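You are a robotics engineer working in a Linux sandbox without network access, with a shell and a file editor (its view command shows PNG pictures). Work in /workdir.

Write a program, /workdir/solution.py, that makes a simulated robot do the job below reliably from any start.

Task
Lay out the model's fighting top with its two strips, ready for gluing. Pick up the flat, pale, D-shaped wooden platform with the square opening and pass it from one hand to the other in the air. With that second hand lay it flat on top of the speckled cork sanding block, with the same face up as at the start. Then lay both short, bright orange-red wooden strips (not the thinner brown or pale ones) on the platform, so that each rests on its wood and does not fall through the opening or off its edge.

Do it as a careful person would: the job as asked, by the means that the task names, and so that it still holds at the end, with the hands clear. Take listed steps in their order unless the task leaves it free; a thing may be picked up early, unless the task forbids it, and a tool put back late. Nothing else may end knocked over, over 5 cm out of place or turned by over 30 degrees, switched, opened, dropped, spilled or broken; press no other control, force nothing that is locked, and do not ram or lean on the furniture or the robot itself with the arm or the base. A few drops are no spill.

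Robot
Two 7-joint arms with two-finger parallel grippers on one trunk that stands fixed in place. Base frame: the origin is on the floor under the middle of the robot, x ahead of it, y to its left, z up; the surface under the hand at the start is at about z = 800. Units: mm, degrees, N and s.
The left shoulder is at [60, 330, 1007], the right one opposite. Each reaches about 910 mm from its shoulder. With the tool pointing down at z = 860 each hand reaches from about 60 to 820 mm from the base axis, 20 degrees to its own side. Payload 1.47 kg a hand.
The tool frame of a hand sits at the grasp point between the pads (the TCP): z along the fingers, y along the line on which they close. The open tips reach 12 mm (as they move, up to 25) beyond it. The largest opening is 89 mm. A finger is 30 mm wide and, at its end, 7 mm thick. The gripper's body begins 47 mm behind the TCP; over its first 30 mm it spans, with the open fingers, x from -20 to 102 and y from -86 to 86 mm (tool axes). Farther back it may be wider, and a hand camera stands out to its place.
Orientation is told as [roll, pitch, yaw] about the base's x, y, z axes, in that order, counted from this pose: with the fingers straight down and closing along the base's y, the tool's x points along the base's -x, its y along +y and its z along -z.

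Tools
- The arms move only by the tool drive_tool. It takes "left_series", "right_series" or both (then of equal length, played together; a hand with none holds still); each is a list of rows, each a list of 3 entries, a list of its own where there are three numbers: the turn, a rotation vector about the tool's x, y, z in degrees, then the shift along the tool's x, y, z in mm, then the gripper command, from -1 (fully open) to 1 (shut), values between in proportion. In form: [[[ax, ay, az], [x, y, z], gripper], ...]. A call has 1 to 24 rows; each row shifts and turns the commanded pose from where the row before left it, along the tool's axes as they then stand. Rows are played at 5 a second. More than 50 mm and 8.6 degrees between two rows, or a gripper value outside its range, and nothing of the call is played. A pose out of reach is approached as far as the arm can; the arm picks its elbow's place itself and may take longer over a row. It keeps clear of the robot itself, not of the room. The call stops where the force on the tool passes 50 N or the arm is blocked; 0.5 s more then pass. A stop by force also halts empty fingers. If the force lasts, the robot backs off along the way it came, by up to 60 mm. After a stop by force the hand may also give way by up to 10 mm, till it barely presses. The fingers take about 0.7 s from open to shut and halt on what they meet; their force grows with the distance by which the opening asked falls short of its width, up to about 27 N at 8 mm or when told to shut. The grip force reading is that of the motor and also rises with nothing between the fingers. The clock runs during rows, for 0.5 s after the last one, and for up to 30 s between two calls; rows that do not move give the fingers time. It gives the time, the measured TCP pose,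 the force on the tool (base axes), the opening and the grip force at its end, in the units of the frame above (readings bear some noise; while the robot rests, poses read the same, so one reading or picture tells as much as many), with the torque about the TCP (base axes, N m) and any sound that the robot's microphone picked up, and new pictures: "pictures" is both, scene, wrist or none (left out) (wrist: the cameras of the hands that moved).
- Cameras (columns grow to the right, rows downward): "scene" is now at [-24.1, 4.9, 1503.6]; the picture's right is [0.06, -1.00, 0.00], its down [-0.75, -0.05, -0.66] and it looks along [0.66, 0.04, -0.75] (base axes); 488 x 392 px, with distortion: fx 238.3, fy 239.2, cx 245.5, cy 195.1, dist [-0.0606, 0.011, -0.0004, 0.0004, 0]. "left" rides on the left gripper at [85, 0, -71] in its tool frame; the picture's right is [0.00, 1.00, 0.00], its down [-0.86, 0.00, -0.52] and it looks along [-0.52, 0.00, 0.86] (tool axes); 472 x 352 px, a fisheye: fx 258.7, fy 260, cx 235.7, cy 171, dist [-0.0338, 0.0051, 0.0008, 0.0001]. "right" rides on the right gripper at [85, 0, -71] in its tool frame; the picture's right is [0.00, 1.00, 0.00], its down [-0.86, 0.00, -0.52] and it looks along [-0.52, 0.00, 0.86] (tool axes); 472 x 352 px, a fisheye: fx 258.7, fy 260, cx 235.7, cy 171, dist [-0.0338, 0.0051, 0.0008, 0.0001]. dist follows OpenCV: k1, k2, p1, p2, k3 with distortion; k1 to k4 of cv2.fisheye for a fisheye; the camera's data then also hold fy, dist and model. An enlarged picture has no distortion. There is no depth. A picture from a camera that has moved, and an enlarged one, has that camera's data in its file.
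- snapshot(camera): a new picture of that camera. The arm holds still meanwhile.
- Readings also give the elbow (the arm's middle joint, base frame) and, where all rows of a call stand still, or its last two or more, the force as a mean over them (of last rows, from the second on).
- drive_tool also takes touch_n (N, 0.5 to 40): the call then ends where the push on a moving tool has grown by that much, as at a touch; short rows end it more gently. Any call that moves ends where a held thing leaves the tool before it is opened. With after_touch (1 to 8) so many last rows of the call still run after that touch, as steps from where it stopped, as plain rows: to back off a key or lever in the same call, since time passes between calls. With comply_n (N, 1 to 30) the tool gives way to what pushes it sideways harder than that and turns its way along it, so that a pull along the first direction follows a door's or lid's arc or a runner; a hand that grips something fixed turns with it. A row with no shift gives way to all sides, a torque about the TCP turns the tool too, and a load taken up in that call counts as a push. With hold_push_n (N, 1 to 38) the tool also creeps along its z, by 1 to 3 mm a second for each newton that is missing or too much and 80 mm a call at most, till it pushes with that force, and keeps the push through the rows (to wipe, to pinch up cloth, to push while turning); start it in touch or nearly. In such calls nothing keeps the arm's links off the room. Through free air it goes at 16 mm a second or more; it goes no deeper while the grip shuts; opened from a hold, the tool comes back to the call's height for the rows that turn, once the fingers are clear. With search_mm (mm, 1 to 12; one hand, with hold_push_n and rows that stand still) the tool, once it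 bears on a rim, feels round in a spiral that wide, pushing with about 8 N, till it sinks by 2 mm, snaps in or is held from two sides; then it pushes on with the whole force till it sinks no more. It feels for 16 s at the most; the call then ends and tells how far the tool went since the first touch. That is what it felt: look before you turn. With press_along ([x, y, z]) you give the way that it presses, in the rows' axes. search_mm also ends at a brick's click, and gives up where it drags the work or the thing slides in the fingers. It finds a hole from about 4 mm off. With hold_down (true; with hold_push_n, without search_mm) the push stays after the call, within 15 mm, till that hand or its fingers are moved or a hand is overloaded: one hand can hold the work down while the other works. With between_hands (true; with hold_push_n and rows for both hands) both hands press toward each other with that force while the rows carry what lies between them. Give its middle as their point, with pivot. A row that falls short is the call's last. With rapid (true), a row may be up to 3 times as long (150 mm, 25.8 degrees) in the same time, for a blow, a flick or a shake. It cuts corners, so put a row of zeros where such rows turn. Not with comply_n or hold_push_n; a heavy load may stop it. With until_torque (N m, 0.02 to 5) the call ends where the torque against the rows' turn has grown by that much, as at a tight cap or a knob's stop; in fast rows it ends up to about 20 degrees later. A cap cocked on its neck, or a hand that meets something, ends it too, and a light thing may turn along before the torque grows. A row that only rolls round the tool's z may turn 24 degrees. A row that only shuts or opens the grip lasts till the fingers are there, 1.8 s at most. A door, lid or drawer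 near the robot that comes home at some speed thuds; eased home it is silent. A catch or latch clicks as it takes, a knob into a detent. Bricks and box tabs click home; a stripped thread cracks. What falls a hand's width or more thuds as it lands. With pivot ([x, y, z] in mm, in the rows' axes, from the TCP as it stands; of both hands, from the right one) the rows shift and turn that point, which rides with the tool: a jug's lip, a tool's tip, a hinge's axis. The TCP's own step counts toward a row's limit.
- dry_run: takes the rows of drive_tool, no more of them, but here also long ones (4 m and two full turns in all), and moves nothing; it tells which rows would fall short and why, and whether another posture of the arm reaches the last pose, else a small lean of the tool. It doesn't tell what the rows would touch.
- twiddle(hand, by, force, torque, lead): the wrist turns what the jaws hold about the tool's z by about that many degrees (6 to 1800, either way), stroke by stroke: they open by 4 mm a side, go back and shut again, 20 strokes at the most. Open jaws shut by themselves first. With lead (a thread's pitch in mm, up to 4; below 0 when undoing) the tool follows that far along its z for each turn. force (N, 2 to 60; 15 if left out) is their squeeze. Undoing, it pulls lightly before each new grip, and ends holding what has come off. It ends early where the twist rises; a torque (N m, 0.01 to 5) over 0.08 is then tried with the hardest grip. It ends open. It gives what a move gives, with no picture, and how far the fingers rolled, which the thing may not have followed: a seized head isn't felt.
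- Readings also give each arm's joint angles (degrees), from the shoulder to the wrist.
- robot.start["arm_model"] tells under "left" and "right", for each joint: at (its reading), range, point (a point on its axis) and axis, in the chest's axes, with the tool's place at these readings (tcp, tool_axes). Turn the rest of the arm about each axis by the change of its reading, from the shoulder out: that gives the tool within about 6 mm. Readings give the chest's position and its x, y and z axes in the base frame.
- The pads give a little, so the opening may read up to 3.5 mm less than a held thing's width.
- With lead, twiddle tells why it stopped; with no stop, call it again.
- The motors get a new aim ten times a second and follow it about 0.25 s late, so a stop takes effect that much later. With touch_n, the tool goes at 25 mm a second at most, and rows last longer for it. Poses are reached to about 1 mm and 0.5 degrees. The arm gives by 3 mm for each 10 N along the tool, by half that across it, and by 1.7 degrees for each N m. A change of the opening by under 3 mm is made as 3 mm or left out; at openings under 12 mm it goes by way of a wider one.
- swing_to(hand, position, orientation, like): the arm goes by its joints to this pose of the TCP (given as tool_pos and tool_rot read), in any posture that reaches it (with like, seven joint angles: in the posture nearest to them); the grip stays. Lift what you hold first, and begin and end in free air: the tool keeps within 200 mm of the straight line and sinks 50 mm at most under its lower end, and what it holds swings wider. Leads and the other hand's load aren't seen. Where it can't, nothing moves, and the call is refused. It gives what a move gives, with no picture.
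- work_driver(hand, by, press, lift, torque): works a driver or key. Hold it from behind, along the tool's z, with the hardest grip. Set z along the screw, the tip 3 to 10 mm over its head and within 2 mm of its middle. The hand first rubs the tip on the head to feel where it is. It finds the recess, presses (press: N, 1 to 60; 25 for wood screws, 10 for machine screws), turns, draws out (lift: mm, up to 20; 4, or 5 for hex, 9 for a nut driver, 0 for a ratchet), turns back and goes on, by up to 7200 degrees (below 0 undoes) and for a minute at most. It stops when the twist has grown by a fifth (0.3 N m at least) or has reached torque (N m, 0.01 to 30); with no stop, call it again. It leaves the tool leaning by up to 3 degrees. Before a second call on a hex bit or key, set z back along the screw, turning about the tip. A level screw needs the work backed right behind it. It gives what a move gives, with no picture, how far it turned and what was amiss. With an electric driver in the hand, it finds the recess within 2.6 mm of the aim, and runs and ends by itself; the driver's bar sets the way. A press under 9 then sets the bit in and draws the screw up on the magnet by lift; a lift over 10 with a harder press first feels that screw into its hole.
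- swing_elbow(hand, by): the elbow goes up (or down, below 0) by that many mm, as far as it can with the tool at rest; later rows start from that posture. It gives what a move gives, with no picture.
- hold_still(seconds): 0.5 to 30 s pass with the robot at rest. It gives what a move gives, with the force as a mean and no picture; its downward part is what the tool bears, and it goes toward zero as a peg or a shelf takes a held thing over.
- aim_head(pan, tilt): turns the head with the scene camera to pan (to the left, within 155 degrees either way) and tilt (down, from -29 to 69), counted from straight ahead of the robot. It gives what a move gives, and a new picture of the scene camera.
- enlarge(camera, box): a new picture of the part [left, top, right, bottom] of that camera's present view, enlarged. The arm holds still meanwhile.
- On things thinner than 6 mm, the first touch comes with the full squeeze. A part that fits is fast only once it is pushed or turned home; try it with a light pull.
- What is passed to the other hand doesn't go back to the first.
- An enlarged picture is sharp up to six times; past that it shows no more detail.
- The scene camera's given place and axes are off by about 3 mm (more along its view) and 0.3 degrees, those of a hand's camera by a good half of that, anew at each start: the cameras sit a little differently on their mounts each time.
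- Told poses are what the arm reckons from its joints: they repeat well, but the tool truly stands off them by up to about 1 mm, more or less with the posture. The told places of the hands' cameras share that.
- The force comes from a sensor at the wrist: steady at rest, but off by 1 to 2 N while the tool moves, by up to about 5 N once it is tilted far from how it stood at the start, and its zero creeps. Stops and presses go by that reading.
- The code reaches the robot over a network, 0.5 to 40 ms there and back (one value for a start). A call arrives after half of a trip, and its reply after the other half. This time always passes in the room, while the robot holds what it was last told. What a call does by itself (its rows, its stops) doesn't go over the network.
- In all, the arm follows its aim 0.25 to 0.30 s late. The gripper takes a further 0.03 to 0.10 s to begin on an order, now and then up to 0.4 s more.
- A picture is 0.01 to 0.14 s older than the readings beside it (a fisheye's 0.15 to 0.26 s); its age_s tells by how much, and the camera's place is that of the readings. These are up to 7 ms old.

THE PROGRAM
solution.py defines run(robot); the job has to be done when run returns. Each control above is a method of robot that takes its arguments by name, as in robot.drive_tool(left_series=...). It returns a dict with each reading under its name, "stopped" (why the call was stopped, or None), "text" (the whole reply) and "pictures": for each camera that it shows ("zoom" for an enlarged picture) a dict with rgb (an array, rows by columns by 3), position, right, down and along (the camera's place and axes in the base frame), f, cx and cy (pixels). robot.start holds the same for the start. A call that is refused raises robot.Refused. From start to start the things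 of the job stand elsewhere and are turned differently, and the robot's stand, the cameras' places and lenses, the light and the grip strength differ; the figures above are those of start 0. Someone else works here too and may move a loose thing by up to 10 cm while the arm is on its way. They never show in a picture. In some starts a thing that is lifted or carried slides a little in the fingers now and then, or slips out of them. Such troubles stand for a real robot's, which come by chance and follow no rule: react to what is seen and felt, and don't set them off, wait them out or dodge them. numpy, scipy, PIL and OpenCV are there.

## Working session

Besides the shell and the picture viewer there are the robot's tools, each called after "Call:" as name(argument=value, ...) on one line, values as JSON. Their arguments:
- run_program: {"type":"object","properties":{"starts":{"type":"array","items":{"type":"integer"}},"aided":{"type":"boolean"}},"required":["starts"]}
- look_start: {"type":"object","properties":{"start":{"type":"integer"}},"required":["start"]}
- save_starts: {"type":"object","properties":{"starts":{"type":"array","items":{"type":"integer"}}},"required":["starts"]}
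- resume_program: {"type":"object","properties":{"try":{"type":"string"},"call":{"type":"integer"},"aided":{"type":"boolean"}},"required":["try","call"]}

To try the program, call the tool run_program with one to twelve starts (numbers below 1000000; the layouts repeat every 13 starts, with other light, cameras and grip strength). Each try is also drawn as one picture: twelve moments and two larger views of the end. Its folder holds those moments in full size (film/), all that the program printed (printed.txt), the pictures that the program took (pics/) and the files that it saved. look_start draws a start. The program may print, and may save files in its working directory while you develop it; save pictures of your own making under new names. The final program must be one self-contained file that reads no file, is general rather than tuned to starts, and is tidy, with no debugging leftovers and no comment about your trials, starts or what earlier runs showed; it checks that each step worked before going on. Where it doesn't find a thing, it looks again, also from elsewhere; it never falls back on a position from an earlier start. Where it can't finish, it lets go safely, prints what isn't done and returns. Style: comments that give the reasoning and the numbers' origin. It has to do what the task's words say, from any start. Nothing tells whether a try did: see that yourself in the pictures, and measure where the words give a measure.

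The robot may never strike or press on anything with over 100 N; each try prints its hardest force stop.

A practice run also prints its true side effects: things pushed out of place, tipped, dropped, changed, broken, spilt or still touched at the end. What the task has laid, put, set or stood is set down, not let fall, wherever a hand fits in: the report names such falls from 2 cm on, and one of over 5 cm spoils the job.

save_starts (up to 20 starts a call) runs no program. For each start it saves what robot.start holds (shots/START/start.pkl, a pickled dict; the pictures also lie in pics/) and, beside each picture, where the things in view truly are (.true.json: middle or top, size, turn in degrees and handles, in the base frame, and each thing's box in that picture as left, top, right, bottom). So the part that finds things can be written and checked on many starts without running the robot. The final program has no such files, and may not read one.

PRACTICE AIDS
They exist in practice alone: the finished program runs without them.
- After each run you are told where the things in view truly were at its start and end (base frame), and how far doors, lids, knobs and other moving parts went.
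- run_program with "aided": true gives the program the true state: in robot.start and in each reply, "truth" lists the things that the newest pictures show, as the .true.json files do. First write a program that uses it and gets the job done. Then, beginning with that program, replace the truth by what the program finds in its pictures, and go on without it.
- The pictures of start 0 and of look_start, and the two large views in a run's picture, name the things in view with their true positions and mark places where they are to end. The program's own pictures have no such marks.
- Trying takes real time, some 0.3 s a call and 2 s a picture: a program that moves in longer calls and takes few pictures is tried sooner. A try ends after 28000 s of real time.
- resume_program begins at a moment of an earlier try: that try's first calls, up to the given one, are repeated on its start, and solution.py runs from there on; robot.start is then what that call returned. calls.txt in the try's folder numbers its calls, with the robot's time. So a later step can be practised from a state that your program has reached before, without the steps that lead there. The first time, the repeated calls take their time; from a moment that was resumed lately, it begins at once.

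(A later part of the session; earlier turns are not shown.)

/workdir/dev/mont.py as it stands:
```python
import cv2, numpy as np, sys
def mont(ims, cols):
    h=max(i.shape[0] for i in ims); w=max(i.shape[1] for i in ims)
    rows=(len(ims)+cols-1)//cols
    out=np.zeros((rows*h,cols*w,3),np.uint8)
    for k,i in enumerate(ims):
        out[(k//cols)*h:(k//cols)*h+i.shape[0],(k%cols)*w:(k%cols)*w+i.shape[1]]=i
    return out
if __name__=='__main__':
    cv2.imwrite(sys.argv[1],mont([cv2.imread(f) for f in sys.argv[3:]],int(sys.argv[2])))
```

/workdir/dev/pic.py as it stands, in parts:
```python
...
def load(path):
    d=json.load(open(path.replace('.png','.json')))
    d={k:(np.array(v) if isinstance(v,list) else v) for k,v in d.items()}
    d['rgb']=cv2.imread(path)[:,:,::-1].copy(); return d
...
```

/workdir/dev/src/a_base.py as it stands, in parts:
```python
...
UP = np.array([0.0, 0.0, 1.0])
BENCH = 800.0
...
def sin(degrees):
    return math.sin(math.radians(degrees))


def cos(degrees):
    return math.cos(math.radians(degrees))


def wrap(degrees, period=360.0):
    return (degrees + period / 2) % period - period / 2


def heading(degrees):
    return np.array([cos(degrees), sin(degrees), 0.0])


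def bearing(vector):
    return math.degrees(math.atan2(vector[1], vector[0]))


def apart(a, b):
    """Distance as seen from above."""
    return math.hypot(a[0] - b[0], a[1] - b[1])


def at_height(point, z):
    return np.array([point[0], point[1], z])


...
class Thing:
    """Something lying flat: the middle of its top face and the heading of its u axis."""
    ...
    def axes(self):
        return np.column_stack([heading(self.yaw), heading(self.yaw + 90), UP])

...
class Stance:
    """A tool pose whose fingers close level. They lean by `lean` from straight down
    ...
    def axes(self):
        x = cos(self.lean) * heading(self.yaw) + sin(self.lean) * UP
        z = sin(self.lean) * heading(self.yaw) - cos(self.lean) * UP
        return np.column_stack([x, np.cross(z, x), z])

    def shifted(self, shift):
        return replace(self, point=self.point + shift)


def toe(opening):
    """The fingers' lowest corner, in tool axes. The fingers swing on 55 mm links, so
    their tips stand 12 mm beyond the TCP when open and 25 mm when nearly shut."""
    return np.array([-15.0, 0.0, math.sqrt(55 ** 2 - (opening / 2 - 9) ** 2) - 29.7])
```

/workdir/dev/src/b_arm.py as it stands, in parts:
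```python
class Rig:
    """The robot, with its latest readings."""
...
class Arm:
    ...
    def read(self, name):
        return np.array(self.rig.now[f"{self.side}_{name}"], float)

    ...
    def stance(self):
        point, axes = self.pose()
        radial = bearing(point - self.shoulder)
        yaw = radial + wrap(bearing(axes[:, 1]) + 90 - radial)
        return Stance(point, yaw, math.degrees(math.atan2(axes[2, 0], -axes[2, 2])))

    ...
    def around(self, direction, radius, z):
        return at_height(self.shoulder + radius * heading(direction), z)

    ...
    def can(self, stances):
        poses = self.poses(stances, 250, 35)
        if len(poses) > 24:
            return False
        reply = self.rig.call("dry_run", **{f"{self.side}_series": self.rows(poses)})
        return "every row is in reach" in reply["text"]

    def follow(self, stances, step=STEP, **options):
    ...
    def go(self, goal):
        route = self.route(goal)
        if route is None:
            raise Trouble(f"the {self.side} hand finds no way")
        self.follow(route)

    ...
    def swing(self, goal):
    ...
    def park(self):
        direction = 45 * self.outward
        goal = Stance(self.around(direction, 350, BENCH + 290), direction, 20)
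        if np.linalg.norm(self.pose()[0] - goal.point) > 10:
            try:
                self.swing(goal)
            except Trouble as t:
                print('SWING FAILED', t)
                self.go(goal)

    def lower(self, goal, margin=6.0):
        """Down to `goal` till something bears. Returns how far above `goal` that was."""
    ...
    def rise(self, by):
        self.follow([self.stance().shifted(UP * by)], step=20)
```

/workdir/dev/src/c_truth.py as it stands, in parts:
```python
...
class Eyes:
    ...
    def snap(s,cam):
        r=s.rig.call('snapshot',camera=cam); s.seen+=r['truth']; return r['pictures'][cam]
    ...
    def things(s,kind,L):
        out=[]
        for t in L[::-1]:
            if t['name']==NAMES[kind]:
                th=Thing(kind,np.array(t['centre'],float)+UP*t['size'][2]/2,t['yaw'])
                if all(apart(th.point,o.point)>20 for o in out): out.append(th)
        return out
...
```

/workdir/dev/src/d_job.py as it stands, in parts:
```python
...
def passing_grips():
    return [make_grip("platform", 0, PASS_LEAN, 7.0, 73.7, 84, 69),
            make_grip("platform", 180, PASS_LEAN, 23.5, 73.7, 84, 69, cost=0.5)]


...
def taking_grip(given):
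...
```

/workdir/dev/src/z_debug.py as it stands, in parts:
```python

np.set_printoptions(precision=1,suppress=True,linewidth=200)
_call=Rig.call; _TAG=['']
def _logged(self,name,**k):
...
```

```bash
cd /workdir; grep -n -A200 'lay_strip' runs/014_start4/printed.txt | grep -vE 'snapshot|enlarge' | cut -c1-190 | sed -n '28,75p'; echo; grep -hE 'SWING|DRY|TROUBLE|hold|<< approach' runs/014_start{9,12,1}/printed.txt | cut -c1-190; for s in 4 9 12 1; do grep -oE 'ez [0-9]+' runs/014_start$s/printed.txt | sort -k2 -n | head -1; done
```

```text
101-<< lower -0.31455849862743435
102-75 t95 l 1 p [457.4 -65.6 858.3] r [   0.   -0. -164.] q [  4  32  47 102 -28  57  79] ez 1233 w 13.9 F [-0.1 -0.1  0.5] 
103-76 t96 l 5 p [457.2 -66.2 913. ] r [   0.   -0. -164.] q [  3  28  49  99 -23  63  76] ez 1248 w 13.9 F [-0.2 -0.1 -0.1] 
104-77 t98 l 1 p [457.3 -66.2 912.9] r [   0.   -0. -164.] q [  3  28  49  99 -23  63  76] ez 1248 w 88.8 F [-0.3 -0.1 -0.1] 
107-  measure platform [453.  -43.  833.5] -164.0
108:>> lay_strip ('strip', array([ 887. , -166. ,  806.5]), 91.0) -1
109->> pick ('strip', array([ 887. , -166. ,  806.5]), 91.0) 
110->> approach 
111-80 t100 l 6 p [415.1 -23.5 990.1] r [   0.   -0. -164.] q [ -8   9  56 106  -8  68  66] ez 1292 w 88.8 F [-0.1 -0.1  0. ] 
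112-81 t102 SWING left p [ 308.7  577.5 1089.4] q [-47 -41   2 138   1  62  -1] ez 1261 None
113-83 t107 r 22 p [ 881.6 -170.5  886.3] r [   0.   45. -134.] q [ -7  68  32  45   4  36 -52] ez 1071 w 88.8 F [-0.7  2.7 -1.4] 
114-<< approach ('right', Grip(kind='strip', turn=-45, lean=45, offset=array([-12.9,   0. ,  22.8]), width=5, opening=31.25, ask=0, cost=7.625))
117-  measure strip [ 887.  -166.   806.5] 91.0
118-86 t109 r 5 p [ 882.2 -171.   862.2] r [  -0.   45. -134.] q [ -6  71  32  44   4  35 -53] ez 1058 w 30.7 F [-0.6  2.6 -1.6] 
119->> lower Stance(point=array([ 882.1, -171. ,  831.7]), yaw=46.0, lean=45)
120-87 t111 r 5 p [ 881.7 -171.5  837.7] r [  -0.   45. -134.] q [ -6  73  32  44   5  33 -54] ez 1047 w 30.7 F [-0.6  2.6 -1.4] 
121-88 t113 r 11 p [ 882.3 -171.7  831. ] r [   0.   45. -134.] q [ -6  74  32  43   4  33 -54] ez 1043 w 30.7 F [-0.8  2.7 -0.8] TOUCH
122-89 t114 r 2 p [ 882.4 -171.7  831. ] r [   0.   45. -134.] q [ -6  74  32  43   4  33 -54] ez 1043 w 30.7 F [-0.6  2.5 -1.3] 
123-<< lower -0.7132327540248298
124-90 t116 r 3 p [ 882.5 -170.4  831.1] r [  -0.   45. -134.] q [ -6  74  32  43   5  33 -55] ez 1042 w 30.7 F [-0.7  2.8 -1.6] 
125-91 t117 r 1 p [ 882.4 -169.9  830.8] r [   0.   45. -134.] q [ -6  74  32  44   5  32 -55] ez 1042 w 0.0 F [-0.5  2.6 -1.3] 
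126-92 t118 r 1 p [ 882.2 -170.1  831.7] r [   0.   45. -134.] q [ -6  74  32  44   5  32 -55] ez 1043 w 30.7 F [-0.5  2.4 -1.5] 
127-93 t120 r 5 p [ 882.4 -170.2  886.1] r [   0.   45. -134.] q [ -6  69  31  44   4  36 -52] ez 1069 w 30.7 F [-0.7  2.6 -1.5] 
128-TROUBLE the right hand missed the strip
131:>> lay_strip ('strip', array([ 887. , -166. ,  806.5]), 91.0) -1
132->> pick ('strip', array([ 887. , -166. ,  806.5]), 91.0) 
133->> approach 
134-97 t121 r 3 p [ 882.5 -171.2  887.1] r [   0.   45. -134.] q [ -6  69  31  44   4  37 -52] ez 1069 w 30.7 F [-0.7  2.5 -1.3] 
135-<< approach ('right', Grip(kind='strip', turn=-45, lean=45, offset=array([-12.9,   0. ,  22.8]), width=5, opening=31.25, ask=0, cost=7.625))
136-98 t122 r 1 p [ 882.5 -171.2  887.1] r [   0.   45. -134.] q [ -6  69  31  44   4  37 -52] ez 1069 w 88.3 F [-0.6  2.6 -1.4] 
139-  measure strip [ 911.  -172.   806.5] 68.0
140->> approach 
141-102 t124 r 8 p [ 903.9 -174.3  886.8] r [  -0.   45. -157.] q [  2  66  14  48   3  22 -22] ez 1077 w 88.3 F [-0.3  2.3 -1.7] 
142-<< approach ('right', Grip(kind='strip', turn=-45, lean=45, offset=array([-12.9,   0. ,  22.8]), width=5, opening=31.25, ask=0, cost=7.625))
145-  measure strip [ 911.  -172.   806.5] 68.0
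146-105 t126 r 5 p [ 904.9 -175.5  862. ] r [   0.   45. -157.] q [  3  69  13  46   2  21 -21] ez 1062 w 31.7 F [-0.3  2.3 -1.7] 
147->> lower Stance(point=array([ 904.5, -174.7,  831.7]), yaw=23.0, lean=45)
148-106 t128 r 5 p [ 904.7 -174.2  837.6] r [  -0.   45. -157.] q [  2  72  14  45   2  20 -23] ez 1049 w 31.7 F [-0.4  2.2 -1.9] 
149-107 t130 r 10 p [ 904.6 -175.   830.6] r [   0.   45. -157.] q [  3  72  14  46   2  18 -23] ez 1046 w 31.7 F [-0.4  2.6 -1. ] TOUCH
150-108 t131 r 2 p [ 904.7 -175.1  830.7] r [   0.   45. -157.] q [  3  72  14  46   2  18 -23] ez 1046 w 31.7 F [-0.4  2.7 -1.5] 
151-<< lower -1.0132327540247843
152-109 t132 r 3 p [ 903.8 -174.1  830.9] r [   0.   45. -157.] q [  3  72  14  46   2  19 -23] ez 1047 w 31.7 F [-0.3  2.4 -2. ] 
153-110 t134 r 1 p [ 904.5 -174.   832.7] r [   0.   45. -157.] q [  3  72  14  45   2  19 -23] ez 1046 w 0.0 F [0.4 2.7 0.7] 
154-111 t134 r 1 p [ 904.2 -174.5  830.8] r [   0.   45. -157.] q [  3  72  14  46   2  19 -23] ez 1046 w 30.7 F [-0.2  2.6 -0.6] 
155-112 t136 r 5 p [ 904.5 -174.1  886.6] r [   0.   45. -157.] q [  3  66  13  47   2  23 -21] ez 1076 w 30.7 F [-0.2  2.6 -2. ] 
156-TROUBLE the right hand missed the strip
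159:>> lay_strip ('strip', array([ 887. , -166. ,  806.5]), 91.0) -1
160->> pick ('strip', array([ 887. , -166. ,  806.5]), 91.0) 

1 t3 SWING left p [ 307.2  577.4 1090. ] q [-47 -41   2 138   1  62  -1] ez 1259 None
2 t6 SWING right p [ 307.1 -577.8 1089.7] q [-47 -41   1 138   1  62  -1] ez 1260 None
<< approach ('left', Grip(kind='platform', turn=0, lean=58.0, offset=array([-8.7,  0. , 22.1]), width=73.7, opening=84, ask=69, cost=0.0))
<< approach ('left', (array([500., 300., 875.]), -75))
  hold [-8.7  0.  22.1] [-8.9 -0.3 22. ] 0 -2.842170943040401e-14
37 t46 SWING left p [ 307.5  577.3 1090.4] q [-47 -41   2 138   2  63  -1] ez 1261 None
<< approach ('right', 180.0)
  hold [ 6.7  0.  35.2] [ 6.3  0.3 36.7] 1 -179.76059003891567
56 t66 SWING right p [ 306.8 -577.7 1089.6] q [-47 -41   1 138   1  63  -1] ez 1261 None
<< approach ('left', Grip(kind='strip', turn=0, lean=45, offset=array([-12.9,   0. ,  22.8]), width=5, opening=20, ask=0, cost=1.8))
<< approach ('left', 180)
<< approach ('left', Grip(kind='strip', turn=180, lean=30, offset=array([-12.5,   0. ,  22.9]), width=5, opening=20, ask=0, cost=1.2))
<< approach ('left', 180)
110 t131 SWING left p [ 307.1  577.1 1089.8] q [-48 -41   2 138   2  62  -1] ez 1260 None
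1 t4 SWING left p [ 307.9  577.7 1089.7] q [-47 -41   1 138   1  63  -1] ez 1262 None
2 t7 SWING right p [ 307.3 -577.4 1089.9] q [-47 -41   1 138   2  62  -1] ez 1261 None
<< approach ('left', Grip(kind='platform', turn=180, lean=58.0, offset=array([-0. ,  0. , 36.1]), width=73.7, opening=84, ask=69, cost=0.5))
<< approach ('left', (array([420., 300., 875.]), -255))
  hold [-0.   0.  36.1] [ 2.1 -0.4 34.8] 0 -179.6847122164278
37 t48 SWING left p [ 306.9  577.5 1089.7] q [-47 -41   2 138   1  63  -1] ez 1261 None
38 DRY right hand would fall short: row 3, 4, 5, 6 (row 3: the arm would meet the other arm; short by 12.0 mm and 5.0 degrees; another posture of the arm reaches the last pose)
39 DRY right hand would fall short: row 5 (row 5: the arm would meet the other arm; short by 32.0 mm and 0.0 degrees; another posture of the arm reaches the last pose)
<< approach ('right', 225.0)
  hold [-1.6  0.  21. ] [ 0.  -0.1 19.4] 1 -0.15393801772134452
<< approach ('right', Grip(kind='strip', turn=180, lean=45, offset=array([-12.9,   0. ,  22.8]), width=5, opening=20, ask=0, cost=1.8))
<< approach ('right', 180)
84 t94 SWING right p [ 306.9 -577.2 1089.7] q [-47 -41   2 138   1  62  -1] ez 1260 None
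<< approach ('left', Grip(kind='strip', turn=180, lean=15, offset=array([-10.9,   0. ,  22.9]), width=5, opening=20, ask=0, cost=0.6))
<< approach ('left', 180)
112 t127 SWING left p [ 307.3  577.6 1090.6] q [-48 -41   2 138   2  63  -2] ez 1260 None
1 t4 SWING left p [ 307.6  577.5 1089.7] q [-47 -41   2 138   1  63  -1] ez 1261 None
2 t7 SWING right p [ 307.  -577.6 1090.3] q [-46 -41   1 138   1  62  -1] ez 1261 None
<< approach ('left', Grip(kind='platform', turn=0, lean=58.0, offset=array([-8.7,  0. , 22.1]), width=73.7, opening=84, ask=69, cost=0.0))
<< approach ('left', (array([580.,  60., 875.]), -90))
  hold [-8.7  0.  22.1] [-9.1  0.1 22.1] 0 0.08480483379656789
36 t46 SWING left p [ 307.3  577.9 1089.8] q [-47 -41   1 138   1  63  -2] ez 1260 None
37 DRY right hand would fall short: row 5, 6, 7 (row 5: the arm would meet the other arm; short by 38.0 mm and 20.0 degrees; another posture of the arm reaches the last pose)
38 DRY right hand would fall short: row 7, 8 (row 7: the arm would meet the other arm; short by 37.0 mm and 0.0 degrees; another posture of the arm reaches the last pose)
<< approach ('right', 180.0)
  hold [ 6.7  0.  35.2] [ 6.3 -0.5 34.8] 0 179.71348483584842
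55 t65 SWING right p [ 307.4 -578.1 1090. ] q [-47 -41   1 138   1  63  -1] ez 1261 None
<< approach ('left', Grip(kind='strip', turn=180, lean=0, offset=array([ 0. ,  0. , 21.9]), width=5, opening=20, ask=0, cost=0.0))
<< approach ('left', 180)
83 t99 SWING left p [ 307.6  578.2 1089.8] q [-47 -41   1 138   2  63  -2] ez 1261 None
<< approach ('right', Grip(kind='strip', turn=-30, lean=45, offset=array([-12.9,   0. ,  22.8]), width=5, opening=27.5, ask=0, cost=5.75))
<< approach ('right', 0)
111 t135 SWING right p [ 306.9 -577.7 1089.9] q [-48 -41   2 138   2  63  -1] ez 1260 None
ez 1041
ez 1144
ez 1111
ez 1126
```

View /workdir/runs/014_start4/film.png

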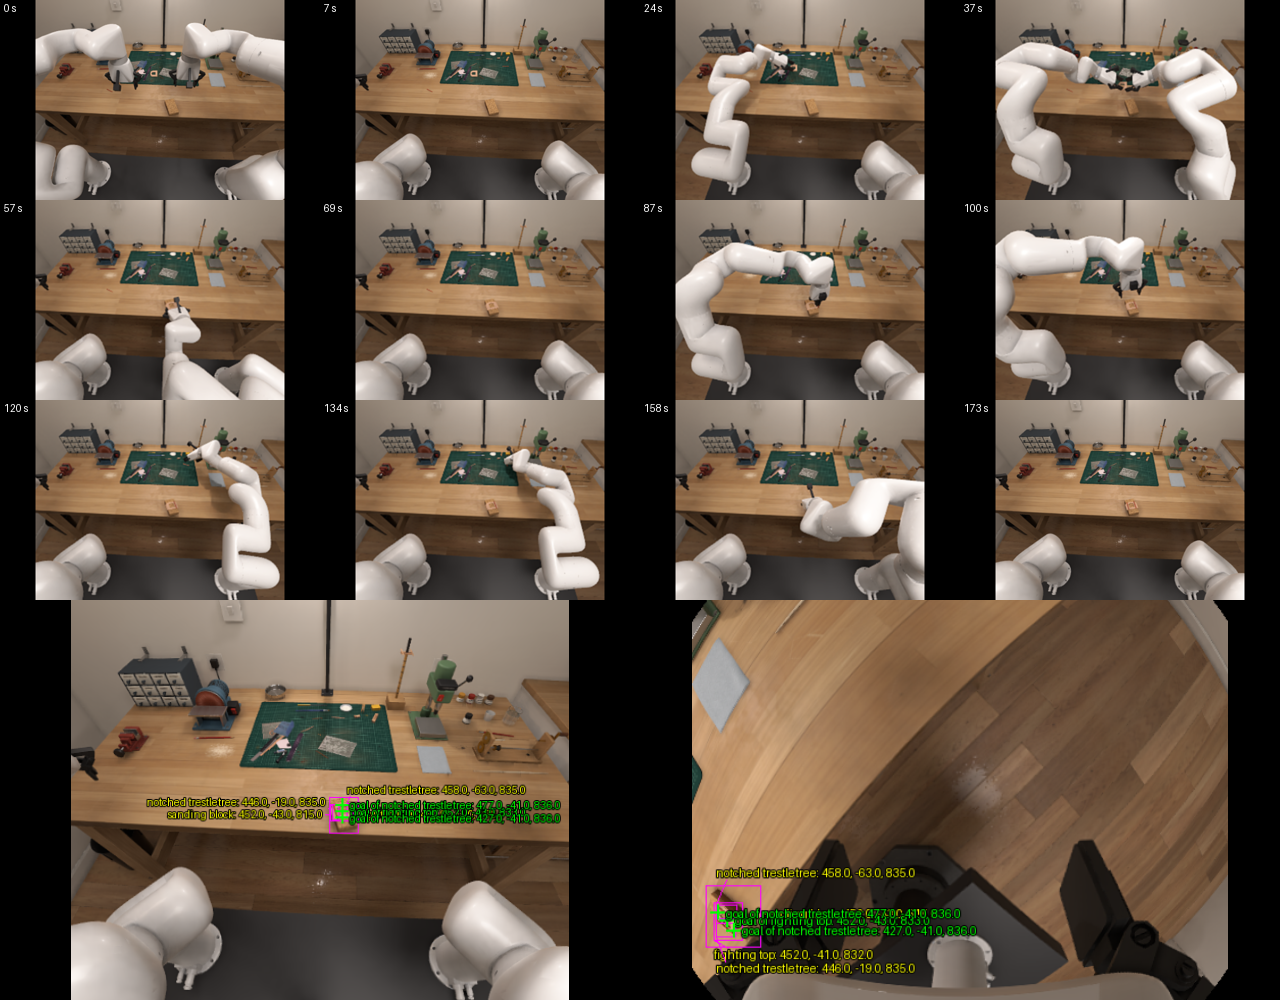

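```bash
cd /workdir/dev/src; python3 - <<'E'
s=open('z_debug.py').read()
s=s.replace("np.set_printoptions(","""import builtins
_dbg=open('debug.txt','w',buffering=1)
def dprint(*a): builtins.print(*a,file=_dbg)
def print(*a): builtins.print(*a); dprint('PRINT',*a)
np.set_printoptions(""",1)
head,tail=s.split("_call=Rig.call",1)
tail=tail.replace("print(","dprint(")
open('z_debug.py','w').write(head+"_call=Rig.call"+tail)
s=open('c_truth.py').read().replace("print(","dprint(")
open('c_truth.py','w').write(s)
E
cat > /tmp/e.py <<'E'

def run(robot):
    rig=Rig(robot); arm=Arm(rig,'right'); eyes=Eyes(rig,[arm])
    t=Thing('strip',np.array([887,-166,806.]),91)
    for k,(lean,off,pull,step) in enumerate([(45,19,32,4),(45,-19,25,4),(38,19,40,4),(38,-19,30,2),(55,19,40,4),(55,-19,30,4),(32,19,40,8)]):
        rad=bearing(t.point-arm.shoulder)
        yaw=rad+wrap(t.yaw-rad-90,180)+90
        spot=t.point+off*heading(yaw)
        pull_dir=heading(yaw+90)
        az=rad+np.clip(wrap(yaw-90-rad),-20,20)
        st=Stance(spot-UP*3-pull_dir*(6+3*sin(lean)/cos(lean)+5),az,lean); st=st.shifted(-st.axes@toe(0))
        arm.asked=0
        arm.go(st.shifted(UP*30))
        h=arm.lower(st)
        arm.follow([st.shifted(UP*(h+0.6))])
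        arm.follow([st.shifted(UP*(h+0.6)+pull_dir*(pull+10))],step=step)
        F=arm.read('contact_force')
        arm.rise(40)
        t0=t; eyes.snap('right'); t=min(eyes.things('strip',rig.now['truth']),key=lambda x:apart(x.point,t.point))
        print(lean,off,pull,step,'from',t0.point,round(t0.yaw),'to',t.point,t.yaw,F,[x['tilt'] for x in rig.now['truth'] if 'trestle' in x['name']])
E
cat a_base.py b_arm.py c_truth.py d_job.py z_debug.py /tmp/e.py > ../../solution.py
```

```text
(no output)
```

Call:
resume_program(try="runs/014_start4", call=81, aided=true)

```text
start 4: the program ran to its end; ended at 197 s after 63 calls; force stops 0; side effects: none; picture: runs/015_start4/film.png
truly, at the start (base frame, mm): fighting top middle [781.0, 97.0, 805.0], turned -86.0 degrees; sanding block middle [452.0, -43.0, 815.0], turned -163.0 degrees; notched trestletree middle [887.0, -166.0, 805.0], turned 91.0 degrees; notched trestletree middle [585.0, 405.0, 802.0], turned -116.0 degrees; pin vice middle [721.0, 191.0, 810.0], turned -22.0 degrees; walnut batten middle [741.0, 37.0, 804.0], turned -129.0 degrees; glue tube middle [748.0, 206.0, 807.0], turned -141.0 degrees; marker cap middle [755.0, 276.0, 807.0], turned 156.0 degrees; empty zip bag middle [796.0, -20.0, 804.0], its own corners [[774.0, 56.0, 804.0], [729.0, -71.0, 804.0], [816.0, -102.0, 804.0], [861.0, 24.0, 804.0]], 100% lying open; steel rule middle [761.0, 270.0, 803.0], turned 151.0 degrees; nail file middle [782.0, 149.0, 805.0], turned -12.0 degrees; black bottle cap middle [789.0, 175.0, 807.0], turned -90.0 degrees; paper scrap middle [795.0, 198.0, 804.0], its own corners [[770.0, 210.0, 803.0], [774.0, 163.0, 803.0], [834.0, 188.0, 804.0], [815.0, 219.0, 806.0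]], 100% lying open
truly, at the end (base frame, mm): fighting top middle [453.0, -43.0, 832.0], turned -164.0 degrees; sanding block middle [452.0, -43.0, 815.0], turned -163.0 degrees; notched trestletree middle [680.0, -135.0, 805.0], turned 44.0 degrees; notched trestletree middle [458.0, -65.0, 835.0], turned -164.0 degrees; empty zip bag middle [796.0, -20.0, 804.0], its own corners [[774.0, 56.0, 804.0], [729.0, -71.0, 804.0], [816.0, -102.0, 804.0], [861.0, 24.0, 804.0]], 100% lying open; walnut batten middle [741.0, 37.0, 804.0], turned -129.0 degrees; wood chip middle [736.0, 127.0, 804.0], turned -159.0 degrees; wood chip middle [752.0, 132.0, 804.0], turned -57.0 degrees; cutting mat middle [885.0, 50.0, 801.0], turned -90.0 degrees; nail file middle [782.0, 149.0, 805.0], turned -12.0 degrees; cotton rag middle [740.0, -398.0, 801.0], its own corners [[664.0, -344.0, 801.0], [665.0, -346.0, 803.0], [815.0, -348.0, 802.0], [814.0, -347.0, 801.0]], 52% lying open; pin vice middle [721.0, 191.0, 810.0], turned -22.0 degrees; black bottle cap middle [789.0, 175.0, 807.0], turned -90.0 degrees; crosstree middle [896.0, 109.0, 804.0], turned -50.0 degrees; lime cheek blank middle [991.0, -190.0, 808.0], turned -20.0 degrees; spare crosstree middle [988.0, -25.0, 804.0], turned -96.0 degrees
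truly, parts that move: drill chuck turns from 0 (shut) to 360 (open) degrees: 0 at the start, 0 to 0 on the way, 0 at the end; drill switch turns from -12 (shut) to 12 (open) degrees: -12 at the start, -12 to -12 on the way, -12 at the end; drill quill slides from 0 (shut) to 30 (open) mm: -0 at the start, -0 to -0 on the way, -0 at the end
45 19 32 4 from [ 887. -166.  806.] 91 to [ 855.  -167.   806.5] 96.0 [ 0.2  1.9 -2.1] [0, 0]
45 -19 25 4 from [ 855.  -167.   806.5] 96 to [ 831.  -168.   806.5] 90.0 [ 0.9  1.8 -0.4] [0, 0]
38 19 40 4 from [ 831.  -168.   806.5] 90 to [ 792.  -170.   806.5] 100.0 [ 0.2  1.9 -1.7] [0, 0]
38 -19 30 2 from [ 792.  -170.   806.5] 100 to [ 766.  -171.   806.5] 81.0 [-0.1  1.9 -1.5] [0, 0]
55 19 40 4 from [ 766.  -171.   806.5] 81 to [ 721.  -163.   806.5] 63.0 [ 1.3  1.3 -0.1] [0, 0]
55 -19 30 4 from [ 721.  -163.   806.5] 63 to [ 695.  -149.   806.5] 53.0 [ 0.   1.7 -2.6] [0, 0]
32 19 40 8 from [ 695.  -149.   806.5] 53 to [ 680.  -135.   806.5] 44.0 [ 0.1  1.5 -1.4] [0, 0]
```

```bash
cd /workdir/dev/src; cat > /tmp/e.py <<'E'

def run(robot):
    rig=Rig(robot); L=Arm(rig,'left'); R=Arm(rig,'right')
    hold=taking_grip(passing_grips()[1]); R.asked=69
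    for d,r,z in ((45,350,290),(75,350,290),(100,350,290),(60,480,290),(20,350,450)):
        try: L.swing(Stance(L.around(d,r,BENCH+z),d,20))
        except Trouble as t: print(t); continue
        out=[]
        for az in (45,60,75,90):
            st=hold.stance(np.array([374,408,833.]),az-hold.turn)
            out.append((az,[R.can([st.shifted(UP*45-b*heading(az))]) for b in (0,25,50)],R.can([st.shifted(UP*45),st])))
        print(d,r,z,L.read('joint angles'),out)
E
cat a_base.py b_arm.py c_truth.py d_job.py z_debug.py /tmp/e.py > ../../solution.py; grep -E '^3[5-9]|^4[0-9]' /workdir/runs/014_start12/printed.txt | cut -c1-200
```

```text
35 t42 l 7 p [396.7 387.3 931.3] r [  0.  58. 105.] q [  90  -43 -120  114 -159  -62   60] ez 1201 w 88.8 F [0.1 0.  1.1] 
36 t44 l 5 p [356.  380.2 990.6] r [  0.  58. 105.] q [  76  -31 -110  121 -153  -69   58] ez 1246 w 88.8 F [0.  0.5 1.2] 
37 t48 SWING left p [ 306.9  577.5 1089.7] q [-47 -41   2 138   1  63  -1] ez 1261 None
38 DRY right hand would fall short: row 3, 4, 5, 6 (row 3: the arm would meet the other arm; short by 12.0 mm and 5.0 degrees; another posture of the arm reaches the last pose)
39 DRY right hand would fall short: row 5 (row 5: the arm would meet the other arm; short by 32.0 mm and 0.0 degrees; another posture of the arm reaches the last pose)
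41 t50 r 6 p [391.4 342.8 890.2] r [ -0.  60. -76.] q [  69   45  -19   83   95   50 -112] ez 1179 w 74.1 F [-0.3 -4.6 -2.8] 
42 snapshot {'camera': 'right'}
43 enlarge {'camera': 'right', 'box': [137, 101, 339, 286]}
44 snapshot {'camera': 'right'}
45 enlarge {'camera': 'right', 'box': [140, 140, 334, 326]}
46 t52 r 6 p [378.1 391.5 869.8] r [  0.  60. -75.] q [  70   53  -17   72   95   46 -109] ez 1140 w 74.1 F [-0.3 -4.5 -2.9] 
47 t54 r 4 p [378.6 391.2 854. ] r [  0.  60. -74.] q [  69   55  -17   71   96   46 -110] ez 1133 w 74.1 F [-0.2 -4.7 -2.9] 
48 t55 r 16 p [379.  391.2 851.9] r [ -0.  60. -75.] q [  69   55  -17   71   96   46 -110] ez 1131 w 74.1 F [-0.1 -4.4 -2.1] TOUCH
49 t56 r 2 p [379.  391.2 851.9] r [ -0.  60. -75.] q [  69   55  -17   71   96   46 -110] ez 1131 w 74.1 F [-0.2 -4.5 -2.4] 
```

Call:
resume_program(try="runs/014_start12", call=37, aided=true)

```text
start 12: the program ran to its end; ended at 58 s after 85 calls; force stops 0; side effects: fighting top is still touched; picture: runs/016_start12/film.png
truly, at the start (base frame, mm): fighting top middle [389.0, 573.0, 805.0], turned -135.0 degrees; sanding block middle [374.0, 408.0, 815.0], turned -120.0 degrees; notched trestletree middle [716.0, 500.0, 805.0], turned -105.0 degrees; notched trestletree middle [246.0, 368.0, 802.0], turned -34.0 degrees; walnut batten middle [462.0, 586.0, 804.0], turned -84.0 degrees; pin vice middle [339.0, 680.0, 810.0], turned 23.0 degrees; nail file middle [412.0, 694.0, 805.0], turned 33.0 degrees; empty zip bag middle [541.0, 585.0, 804.0], its own corners [[472.0, 622.0, 804.0], [530.0, 501.0, 804.0], [613.0, 540.0, 804.0], [556.0, 662.0, 804.0]], 100% lying open; glue tube middle [348.0, 710.0, 807.0], turned -96.0 degrees; glue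 tube cap middle [329.0, 712.0, 810.0], turned -96.0 degrees; black bottle cap middle [398.0, 717.0, 807.0], turned -45.0 degrees; paper scrap middle [386.0, 738.0, 804.0], its own corners [[360.0, 729.0, 803.0], [397.0, 698.0, 803.0], [421.0, 758.0, 804.0], [385.0, 767.0, 806.0]], 100% lying open; lime strip middle [370.0, 769.0, 804.0], turned -164.0 degrees; narrow lime strip middle [395.0, 770.0, 804.0], turned -164.0 degrees; marker cap middle [303.0, 765.0, 807.0], turned -159.0 degrees; steel rule middle [311.0, 765.0, 803.0], turned -164.0 degrees
truly, at the end (base frame, mm): fighting top middle [420.0, 300.0, 876.0], turned 105.0 degrees; sanding block middle [374.0, 408.0, 815.0], turned -120.0 degrees; notched trestletree middle [716.0, 500.0, 805.0], turned -105.0 degrees; notched trestletree middle [246.0, 368.0, 802.0], turned -34.0 degrees; walnut batten middle [462.0, 586.0, 804.0], turned -84.0 degrees; empty zip bag middle [541.0, 585.0, 804.0], its own corners [[472.0, 622.0, 804.0], [530.0, 501.0, 804.0], [613.0, 540.0, 804.0], [556.0, 662.0, 804.0]], 100% lying open; cotton rag middle [769.0, 278.0, 801.0], its own corners [[677.0, 262.0, 801.0], [679.0, 262.0, 803.0], [787.0, 366.0, 802.0], [785.0, 366.0, 801.0]], 52% lying open; pin vice middle [339.0, 680.0, 810.0], turned 23.0 degrees; nail file middle [412.0, 694.0, 805.0], turned 33.0 degrees; glue tube middle [348.0, 710.0, 807.0], turned -96.0 degrees; cutting mat middle [555.0, 697.0, 801.0], turned -45.0 degrees; black bottle cap middle [398.0, 717.0, 807.0], turned -45.0 degrees; glue tube cap middle [329.0, 712.0, 810.0], turned -96.0 degrees
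45 350 290 [-47.9 -41.5   2.  138.5   1.8  63.2  -1.7] [(45, [False, False, False], False), (60, [False, False, False], False), (75, [True, True, True], True), (90, [True, True, True], True)]
75 350 290 [-77.1 -41.7   1.5 138.7   1.5  63.   -1.1] [(45, [False, False, False], False), (60, [True, True, True], True), (75, [True, True, True], True), (90, [True, True, True], True)]
100 350 290 [-97.4 -41.9  -1.9 138.8  -1.7  62.8   1.4] [(45, [False, False, False], False), (60, [True, True, True], True), (75, [True, True, True], True), (90, [True, True, True], True)]
60 480 290 [-83.5 -16.2  20.8 118.9   7.9  56.7  -5.9] [(45, [False, False, False], False), (60, [True, True, True], True), (75, [True, True, True], True), (90, [True, True, True], True)]
20 350 450 [-19.8 -32.2   0.  105.5  -0.3  86.7   0.2] [(45, [False, False, False], False), (60, [True, True, True], True), (75, [True, True, True], True), (90, [True, True, True], True)]
```

```bash
cd /workdir/dev/src; sed -i 's/direction = 45 \* self.outward/direction = 70 * self.outward/; s/self.around(direction, 350, BENCH + 290)/self.around(direction, 400, BENCH + 290)/' b_arm.py
cat > c_vision.py <<'E'


THICK = {"platform": 3.0, "strip": 3.0, "block": 30.0}


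def trace(corners, spacing=2.0):
    """Points along an anticlockwise polygon, each with its outward normal: rows of u, v, nu, nv."""
    corners, rows = np.array(corners, float), []
    for a, b in zip(corners, np.roll(corners, -1, axis=0)):
        length = np.linalg.norm(b - a)
        count = max(1, round(length / spacing))
        normal = np.array([b[1] - a[1], a[0] - b[0]]) / length
        rows += [[*(a + (b - a) * (k + 0.5) / count), *normal] for k in range(count)]
    return np.array(rows)


def mirrored(half):
    return half + [(u, -v) for u, v in reversed(half) if v]


PLATFORM_EDGE = mirrored([(28.3, 36.85), (-6, 36.85), (-13.8, 35.5), (-18.7, 33), (-21.5, 30),
                          (-25.1, 25), (-27.2, 14), (-28.3, 0)])
PLATFORM_HOLE = mirrored([(14.1, 15.6), (-14.3, 15.6), (-14.3, 3.75), (-18.3, 3.75)])
BLOCK_EDGE = mirrored([(55, 31), (-55, 31)])


def platform_outline():
    edge = trace(PLATFORM_EDGE, 3)
    deck = edge - 2.5 * np.column_stack([edge[:, 2:], 0 * edge[:, 2:]])
    deck = deck[(deck[:, 0] < 26) & (abs(deck[:, 1]) < 34.5)]
    hole = trace(PLATFORM_HOLE, 1.5) * [1, 1, -1, -1]
    return np.vstack([np.column_stack([part, np.full(len(part), wall)])
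                      for part, wall in ((edge, 3), (deck, 0), (hole, 3))])


OUTLINE = {"platform": platform_outline(),
           "block": np.column_stack([trace(BLOCK_EDGE), np.full(len(trace(BLOCK_EDGE)), 30)])}


def blur(image, sigma):
    return cv2.GaussianBlur(image, (0, 0), sigma)


def lookup(image, pixels):
    """Interpolated values at an array (rows by columns by 2) of pixel places; 0 outside."""
    return cv2.remap(image, pixels.astype(np.float32), None, cv2.INTER_LINEAR)


def best_fit(score, spread):
    """Cross-entropy search for the parameters, near zero, that maximise `score`."""
    dice = np.random.default_rng(0)
    best, spread = np.zeros(len(spread)), np.array(spread, float)
    for _ in range(20):
        trials = best + spread * dice.standard_normal((300, len(best)))
        elite = trials[np.argsort(-score(trials))[:24]]
        best, spread = elite.mean(axis=0), 0.4 * spread + 0.7 * elite.std(axis=0)
    return best, float(score(best[None])[0])


class View:
    def __init__(self, picture, shift=0.0):
        self.lens = picture
        self.rgb = np.asarray(picture["rgb"], np.float32)
        self.eye = np.array(picture["position"], float) + shift
        self.axes = np.column_stack([picture[name] for name in ("right", "down", "along")])
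        self.shown = np.ones(self.rgb.shape[:2], np.float32)

    def project(self, points):
        x, y, z = np.moveaxis((points - self.eye) @ self.axes, -1, 0)
        lens, radius = self.lens, np.hypot(x, y) + 1e-9
        slope = radius / np.maximum(z, 1e-3)
        if lens.get("model") == "fisheye":
            slope = np.arctan2(radius, z)
            slope = slope * np.polyval([*lens["dist"][::-1], 1], slope ** 2)
        elif "dist" in lens:
            k1, k2, _, _, k3 = lens["dist"]
            slope = slope * np.polyval([k3, k2, k1, 1], np.minimum(slope, 2) ** 2)
        return np.stack([lens["cx"] + lens["f"] * slope * x / radius,
                         lens["cy"] + lens.get("fy", lens["f"]) * slope * y / radius], axis=-1)

    def hide(self, points):
        hull = cv2.convexHull(self.project(points).clip(-2000, 2000).astype(np.int32))
        cv2.fillConvexPoly(self.shown, hull, 0)


class Plan:
    """A view redrawn as a map of the level plane through `centre`, at `mm` per cell."""

    def __init__(self, view, centre, radius, mm):
        self.view, self.centre, self.mm = view, centre, mm
        self.middle = round(radius / mm)
        steps = np.arange(-self.middle, self.middle + 1) * mm
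        x, y = np.meshgrid(steps, steps)
        pixels = view.project(centre + np.stack([x, y, 0 * x], axis=-1))
        self.rgb = lookup(view.rgb, pixels)
        self.shown = (lookup(view.shown, pixels) > 0.99).astype(np.float32)

    def place(self, column, row):
        return self.centre + (np.array([column, row, self.middle]) - self.middle) * self.mm

    def cells(self, points):
        eye = self.view.eye
        flat = eye + (points - eye) * (self.centre[2] - eye[2]) / (points[..., 2:] - eye[2])
        return (flat - self.centre)[..., :2] / self.mm + self.middle

    def tints(self, sigma=0.8):
        red, green, blue = np.moveaxis(np.log(blur(self.rgb, sigma) + 4), -1, 0)
        return red - green, blue - green, green

    def paleness(self):
        red, blue, _ = self.tints()
        return blue + np.minimum(red, 0)

    def speckle(self):
        red, _, light = self.tints(0.7 / self.mm)
        dx, dy = (np.gradient(light, self.mm, axis=axis) for axis in (1, 0))
        xx, yy, xy = (blur(product, 2 / self.mm) for product in (dx * dx, dy * dy, dx * dy))
        least = np.sqrt(np.maximum((xx + yy) / 2 - np.hypot((xx - yy) / 2, xy), 0))
        warm = blur(red, 2 / self.mm) > 0.12
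        return (np.clip((least - 0.006) / 0.012, 0, 1) * warm).astype(np.float32)


class Matcher:
    def __init__(self, kind, plan):
        self.kind, self.plan = kind, plan
        if kind == "platform":
            self.feature, sigma, step = plan.paleness(), max(1.0, 0.4 / plan.mm), 0.04
        else:
            self.feature, sigma, step = plan.speckle(), 2.5 / plan.mm, 0.5
        smooth = blur(self.feature, sigma)
        slope = -np.dstack([np.gradient(smooth, axis=axis) for axis in (1, 0)]) * sigma * 2.5 / step
        size = 2 * round(1.5 * sigma + 1) + 1
        self.shown = cv2.erode(plan.shown, np.ones((size, size)))
        self.edges = (slope * (self.shown / np.sqrt(1 + (slope ** 2).sum(axis=2)))[..., None]).astype(np.float32)

    def search(self, count=2):
        outline, mm = OUTLINE[self.kind], self.plan.mm
        half = math.ceil(np.hypot(outline[:, 0], outline[:, 1]).max() / mm) + 1
        edges = cv2.copyMakeBorder(self.edges, half, half, half, half, cv2.BORDER_CONSTANT)
        best = np.full(self.shown.shape, -1, np.float32)
        yaws = np.zeros_like(best)
        for yaw in range(0, 360 if self.kind == "platform" else 180, 5):
            turn = np.array([[cos(yaw), sin(yaw)], [-sin(yaw), cos(yaw)]])
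            columns, rows = np.round(outline[:, :2] @ turn / mm + half).astype(int).T
            stencil = np.zeros((2 * half + 1, 2 * half + 1, 2), np.float32)
            np.add.at(stencil, (rows, columns), outline[:, 2:4] @ turn / len(outline))
            score = cv2.matchTemplate(edges, stencil, cv2.TM_CCORR)
            yaws[score > best] = yaw
            best = np.maximum(best, score)
        things = []
        for _ in range(count):
            _, score, _, (column, row) = cv2.minMaxLoc(best)
            things.append(Thing(self.kind, self.plan.place(column, row), float(yaws[row, column]), score))
            cv2.circle(best, (column, row), half // 2, -1, -1)
        return things

    def support(self, points, axes):
        """How well outlines with these middles (n by 3) and axes (n by 3 by 3) lie on edges."""
        outline = OUTLINE[self.kind]
        places = points[:, None] + outline[:, :2] @ axes[:, :, :2].transpose(0, 2, 1)
        normals = outline[:, 2:4] @ axes[:, :, :2].transpose(0, 2, 1)
        facing = ((self.plan.view.eye - places) * normals).sum(axis=2) > 0
        cells = self.plan.cells(places - (facing * outline[:, 4])[..., None] * axes[:, None, :, 2])
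        hits = (lookup(self.edges, cells) * normals[..., :2]).sum(axis=2).mean(axis=1)
        return hits, lookup(self.shown, cells).mean(axis=1)

    def fit(self, thing, spread):
        """Returns the shift along and the turn about the thing's own axes, and their score."""
        def poses(changes):
            turns = Rotation.from_rotvec(changes[:, 3:], degrees=True).as_matrix()
            return thing.point + changes[:, :3] @ thing.axes.T, thing.axes @ turns

        change, hits = best_fit(lambda changes: self.support(*poses(changes))[0], spread)
        shown = self.support(*poses(change[None]))[1][0]
        return change, hits / max(shown, 0.4), shown

    def refine(self, thing, spread):
        change, score, shown = self.fit(thing, spread)
        self.last_shown = shown
        return Thing(self.kind, thing.point + thing.axes @ change[:3], thing.yaw + change[5], score)


def strips_in(plan, debug=None):
    red, _, _ = plan.tints()
    mask = ((red > 0.52) & (plan.shown > 0)).astype(np.uint8)
    count, labels, stats, _ = cv2.connectedComponentsWithStats(mask)
    strips = []
    for label in range(1, count):
        if not 80 < stats[label, cv2.CC_STAT_AREA] * plan.mm ** 2 < 700:
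            continue
        rows, columns = np.nonzero(labels == label)
        cells = np.column_stack([columns, rows])
        spreads, axes = np.linalg.eigh(np.cov(cells.T))
        width, length = np.sqrt(12 * np.maximum(spreads, 0)) * plan.mm
        redness = np.percentile(red[rows, columns], 70)
        if debug is not None and length > 25:
            debug.append((plan.place(*cells.mean(axis=0)), length, width, redness, np.median(plan.rgb[rows, columns], axis=0)))
        if 46 < length < 62 and 3 < width < 10 and redness > 0.6:
            strips.append(Thing("strip", plan.place(*cells.mean(axis=0)), bearing(axes[:, 1]), redness))
    return strips
E
cd /workdir; cat > dev/off.py <<'E'
import pickle,glob,sys,numpy as np,cv2,time
sys.path.insert(0,'/workdir/dev')
from mont import mont
src=''.join(open('/workdir/dev/src/'+f).read() for f in ('a_base.py','c_vision.py'))
exec(src)
np.set_printoptions(precision=1,suppress=True,linewidth=200)
NAMES={'platform':'fighting top','block':'sanding block','strip':'notched trestletree'}
def log(run):
    out=[]
    with open(run+'/log.pkl','rb') as f:
        while True:
            try: out.append(pickle.load(f))
            except EOFError: return out
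def truths(e,kind): return [Thing(kind,np.array(t['centre'],float)+UP*(t['size'][2]/2-(0.5 if kind!='block' else 0)),t['yaw']) for t in e['truth'] if t['name']==NAMES[kind]]
def centre_of(v,z=803):
    H,W=v.rgb.shape[:2]; L=v.lens; d=v.axes@[(W/2-L['cx'])/L['f'],(H/2-L['cy'])/L['f'],1]
    return v.eye+d*(z-v.eye[2])/d[2]
def g8(a,lo,hi): return cv2.cvtColor((np.clip((a-lo)/(hi-lo),0,1)*255).astype(np.uint8),cv2.COLOR_GRAY2BGR)
def bgr(p): return p.rgb[:,:,::-1].clip(0,255).astype(np.uint8).copy()
E
cat > /tmp/t.py <<'E'
from off import *
ims=[]
for run in sorted(glob.glob('runs/014*')):
    for e in log(run):
        if e['name']=='enlarge' and e['args']['camera']=='scene':
            v=View(e['pic']); c=centre_of(v); t0=time.time()
            line=f"{run[9:]} {e['n']} "
            for kind,z in (('platform',805),('block',830)):
                p=Plan(v,at_height(c,z),260,1.2); m=Matcher(kind,p); T=truths(e,kind)
                for t in m.search():
                    r=m.refine(t,[2,2,0,0,0,3] if kind=='platform' else [7,7,0,0,0,5])
                    d=apart(r.point,T[0].point) if T else 999
                    line+=f"| {kind[0]} {t.score:.2f} {r.score:.2f} {m.last_shown:.1f} "+(f"TRUE {d:.0f} {wrap(r.yaw-T[0].yaw,360 if kind=='platform' else 180):.0f} " if d<25 else '')
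                if e['n'] in (5,7) and run[-1] in '49': ims+= [g8(m.feature,-.8,0) if kind=='platform' else g8(m.feature,0,1)]+([bgr(p)] if kind=='block' else [])
            dbg=[]; S=strips_in(Plan(v,at_height(c,803),260,0.8),dbg)
            print(line,f'{time.time()-t0:.1f}s')
            for d in dbg: print('      ',min([round(apart(d[0],t.point)) for t in truths(e,'strip')]+[999]),d[0],np.round(d[1:3],1),round(float(d[3]),2),d[4])
cv2.imwrite('/tmp/m.png',mont(ims,3))
E
PYTHONPATH=dev python3 /tmp/t.py
```

```text
Traceback (most recent call last):
  File "/tmp/t.py", line 1, in <module>
    from off import *
  File "/workdir/dev/off.py", line 1, in <module>
    import pickle,glob,sys,numpy as np,cv2,time
ModuleNotFoundError: No module named 'cv2'
```

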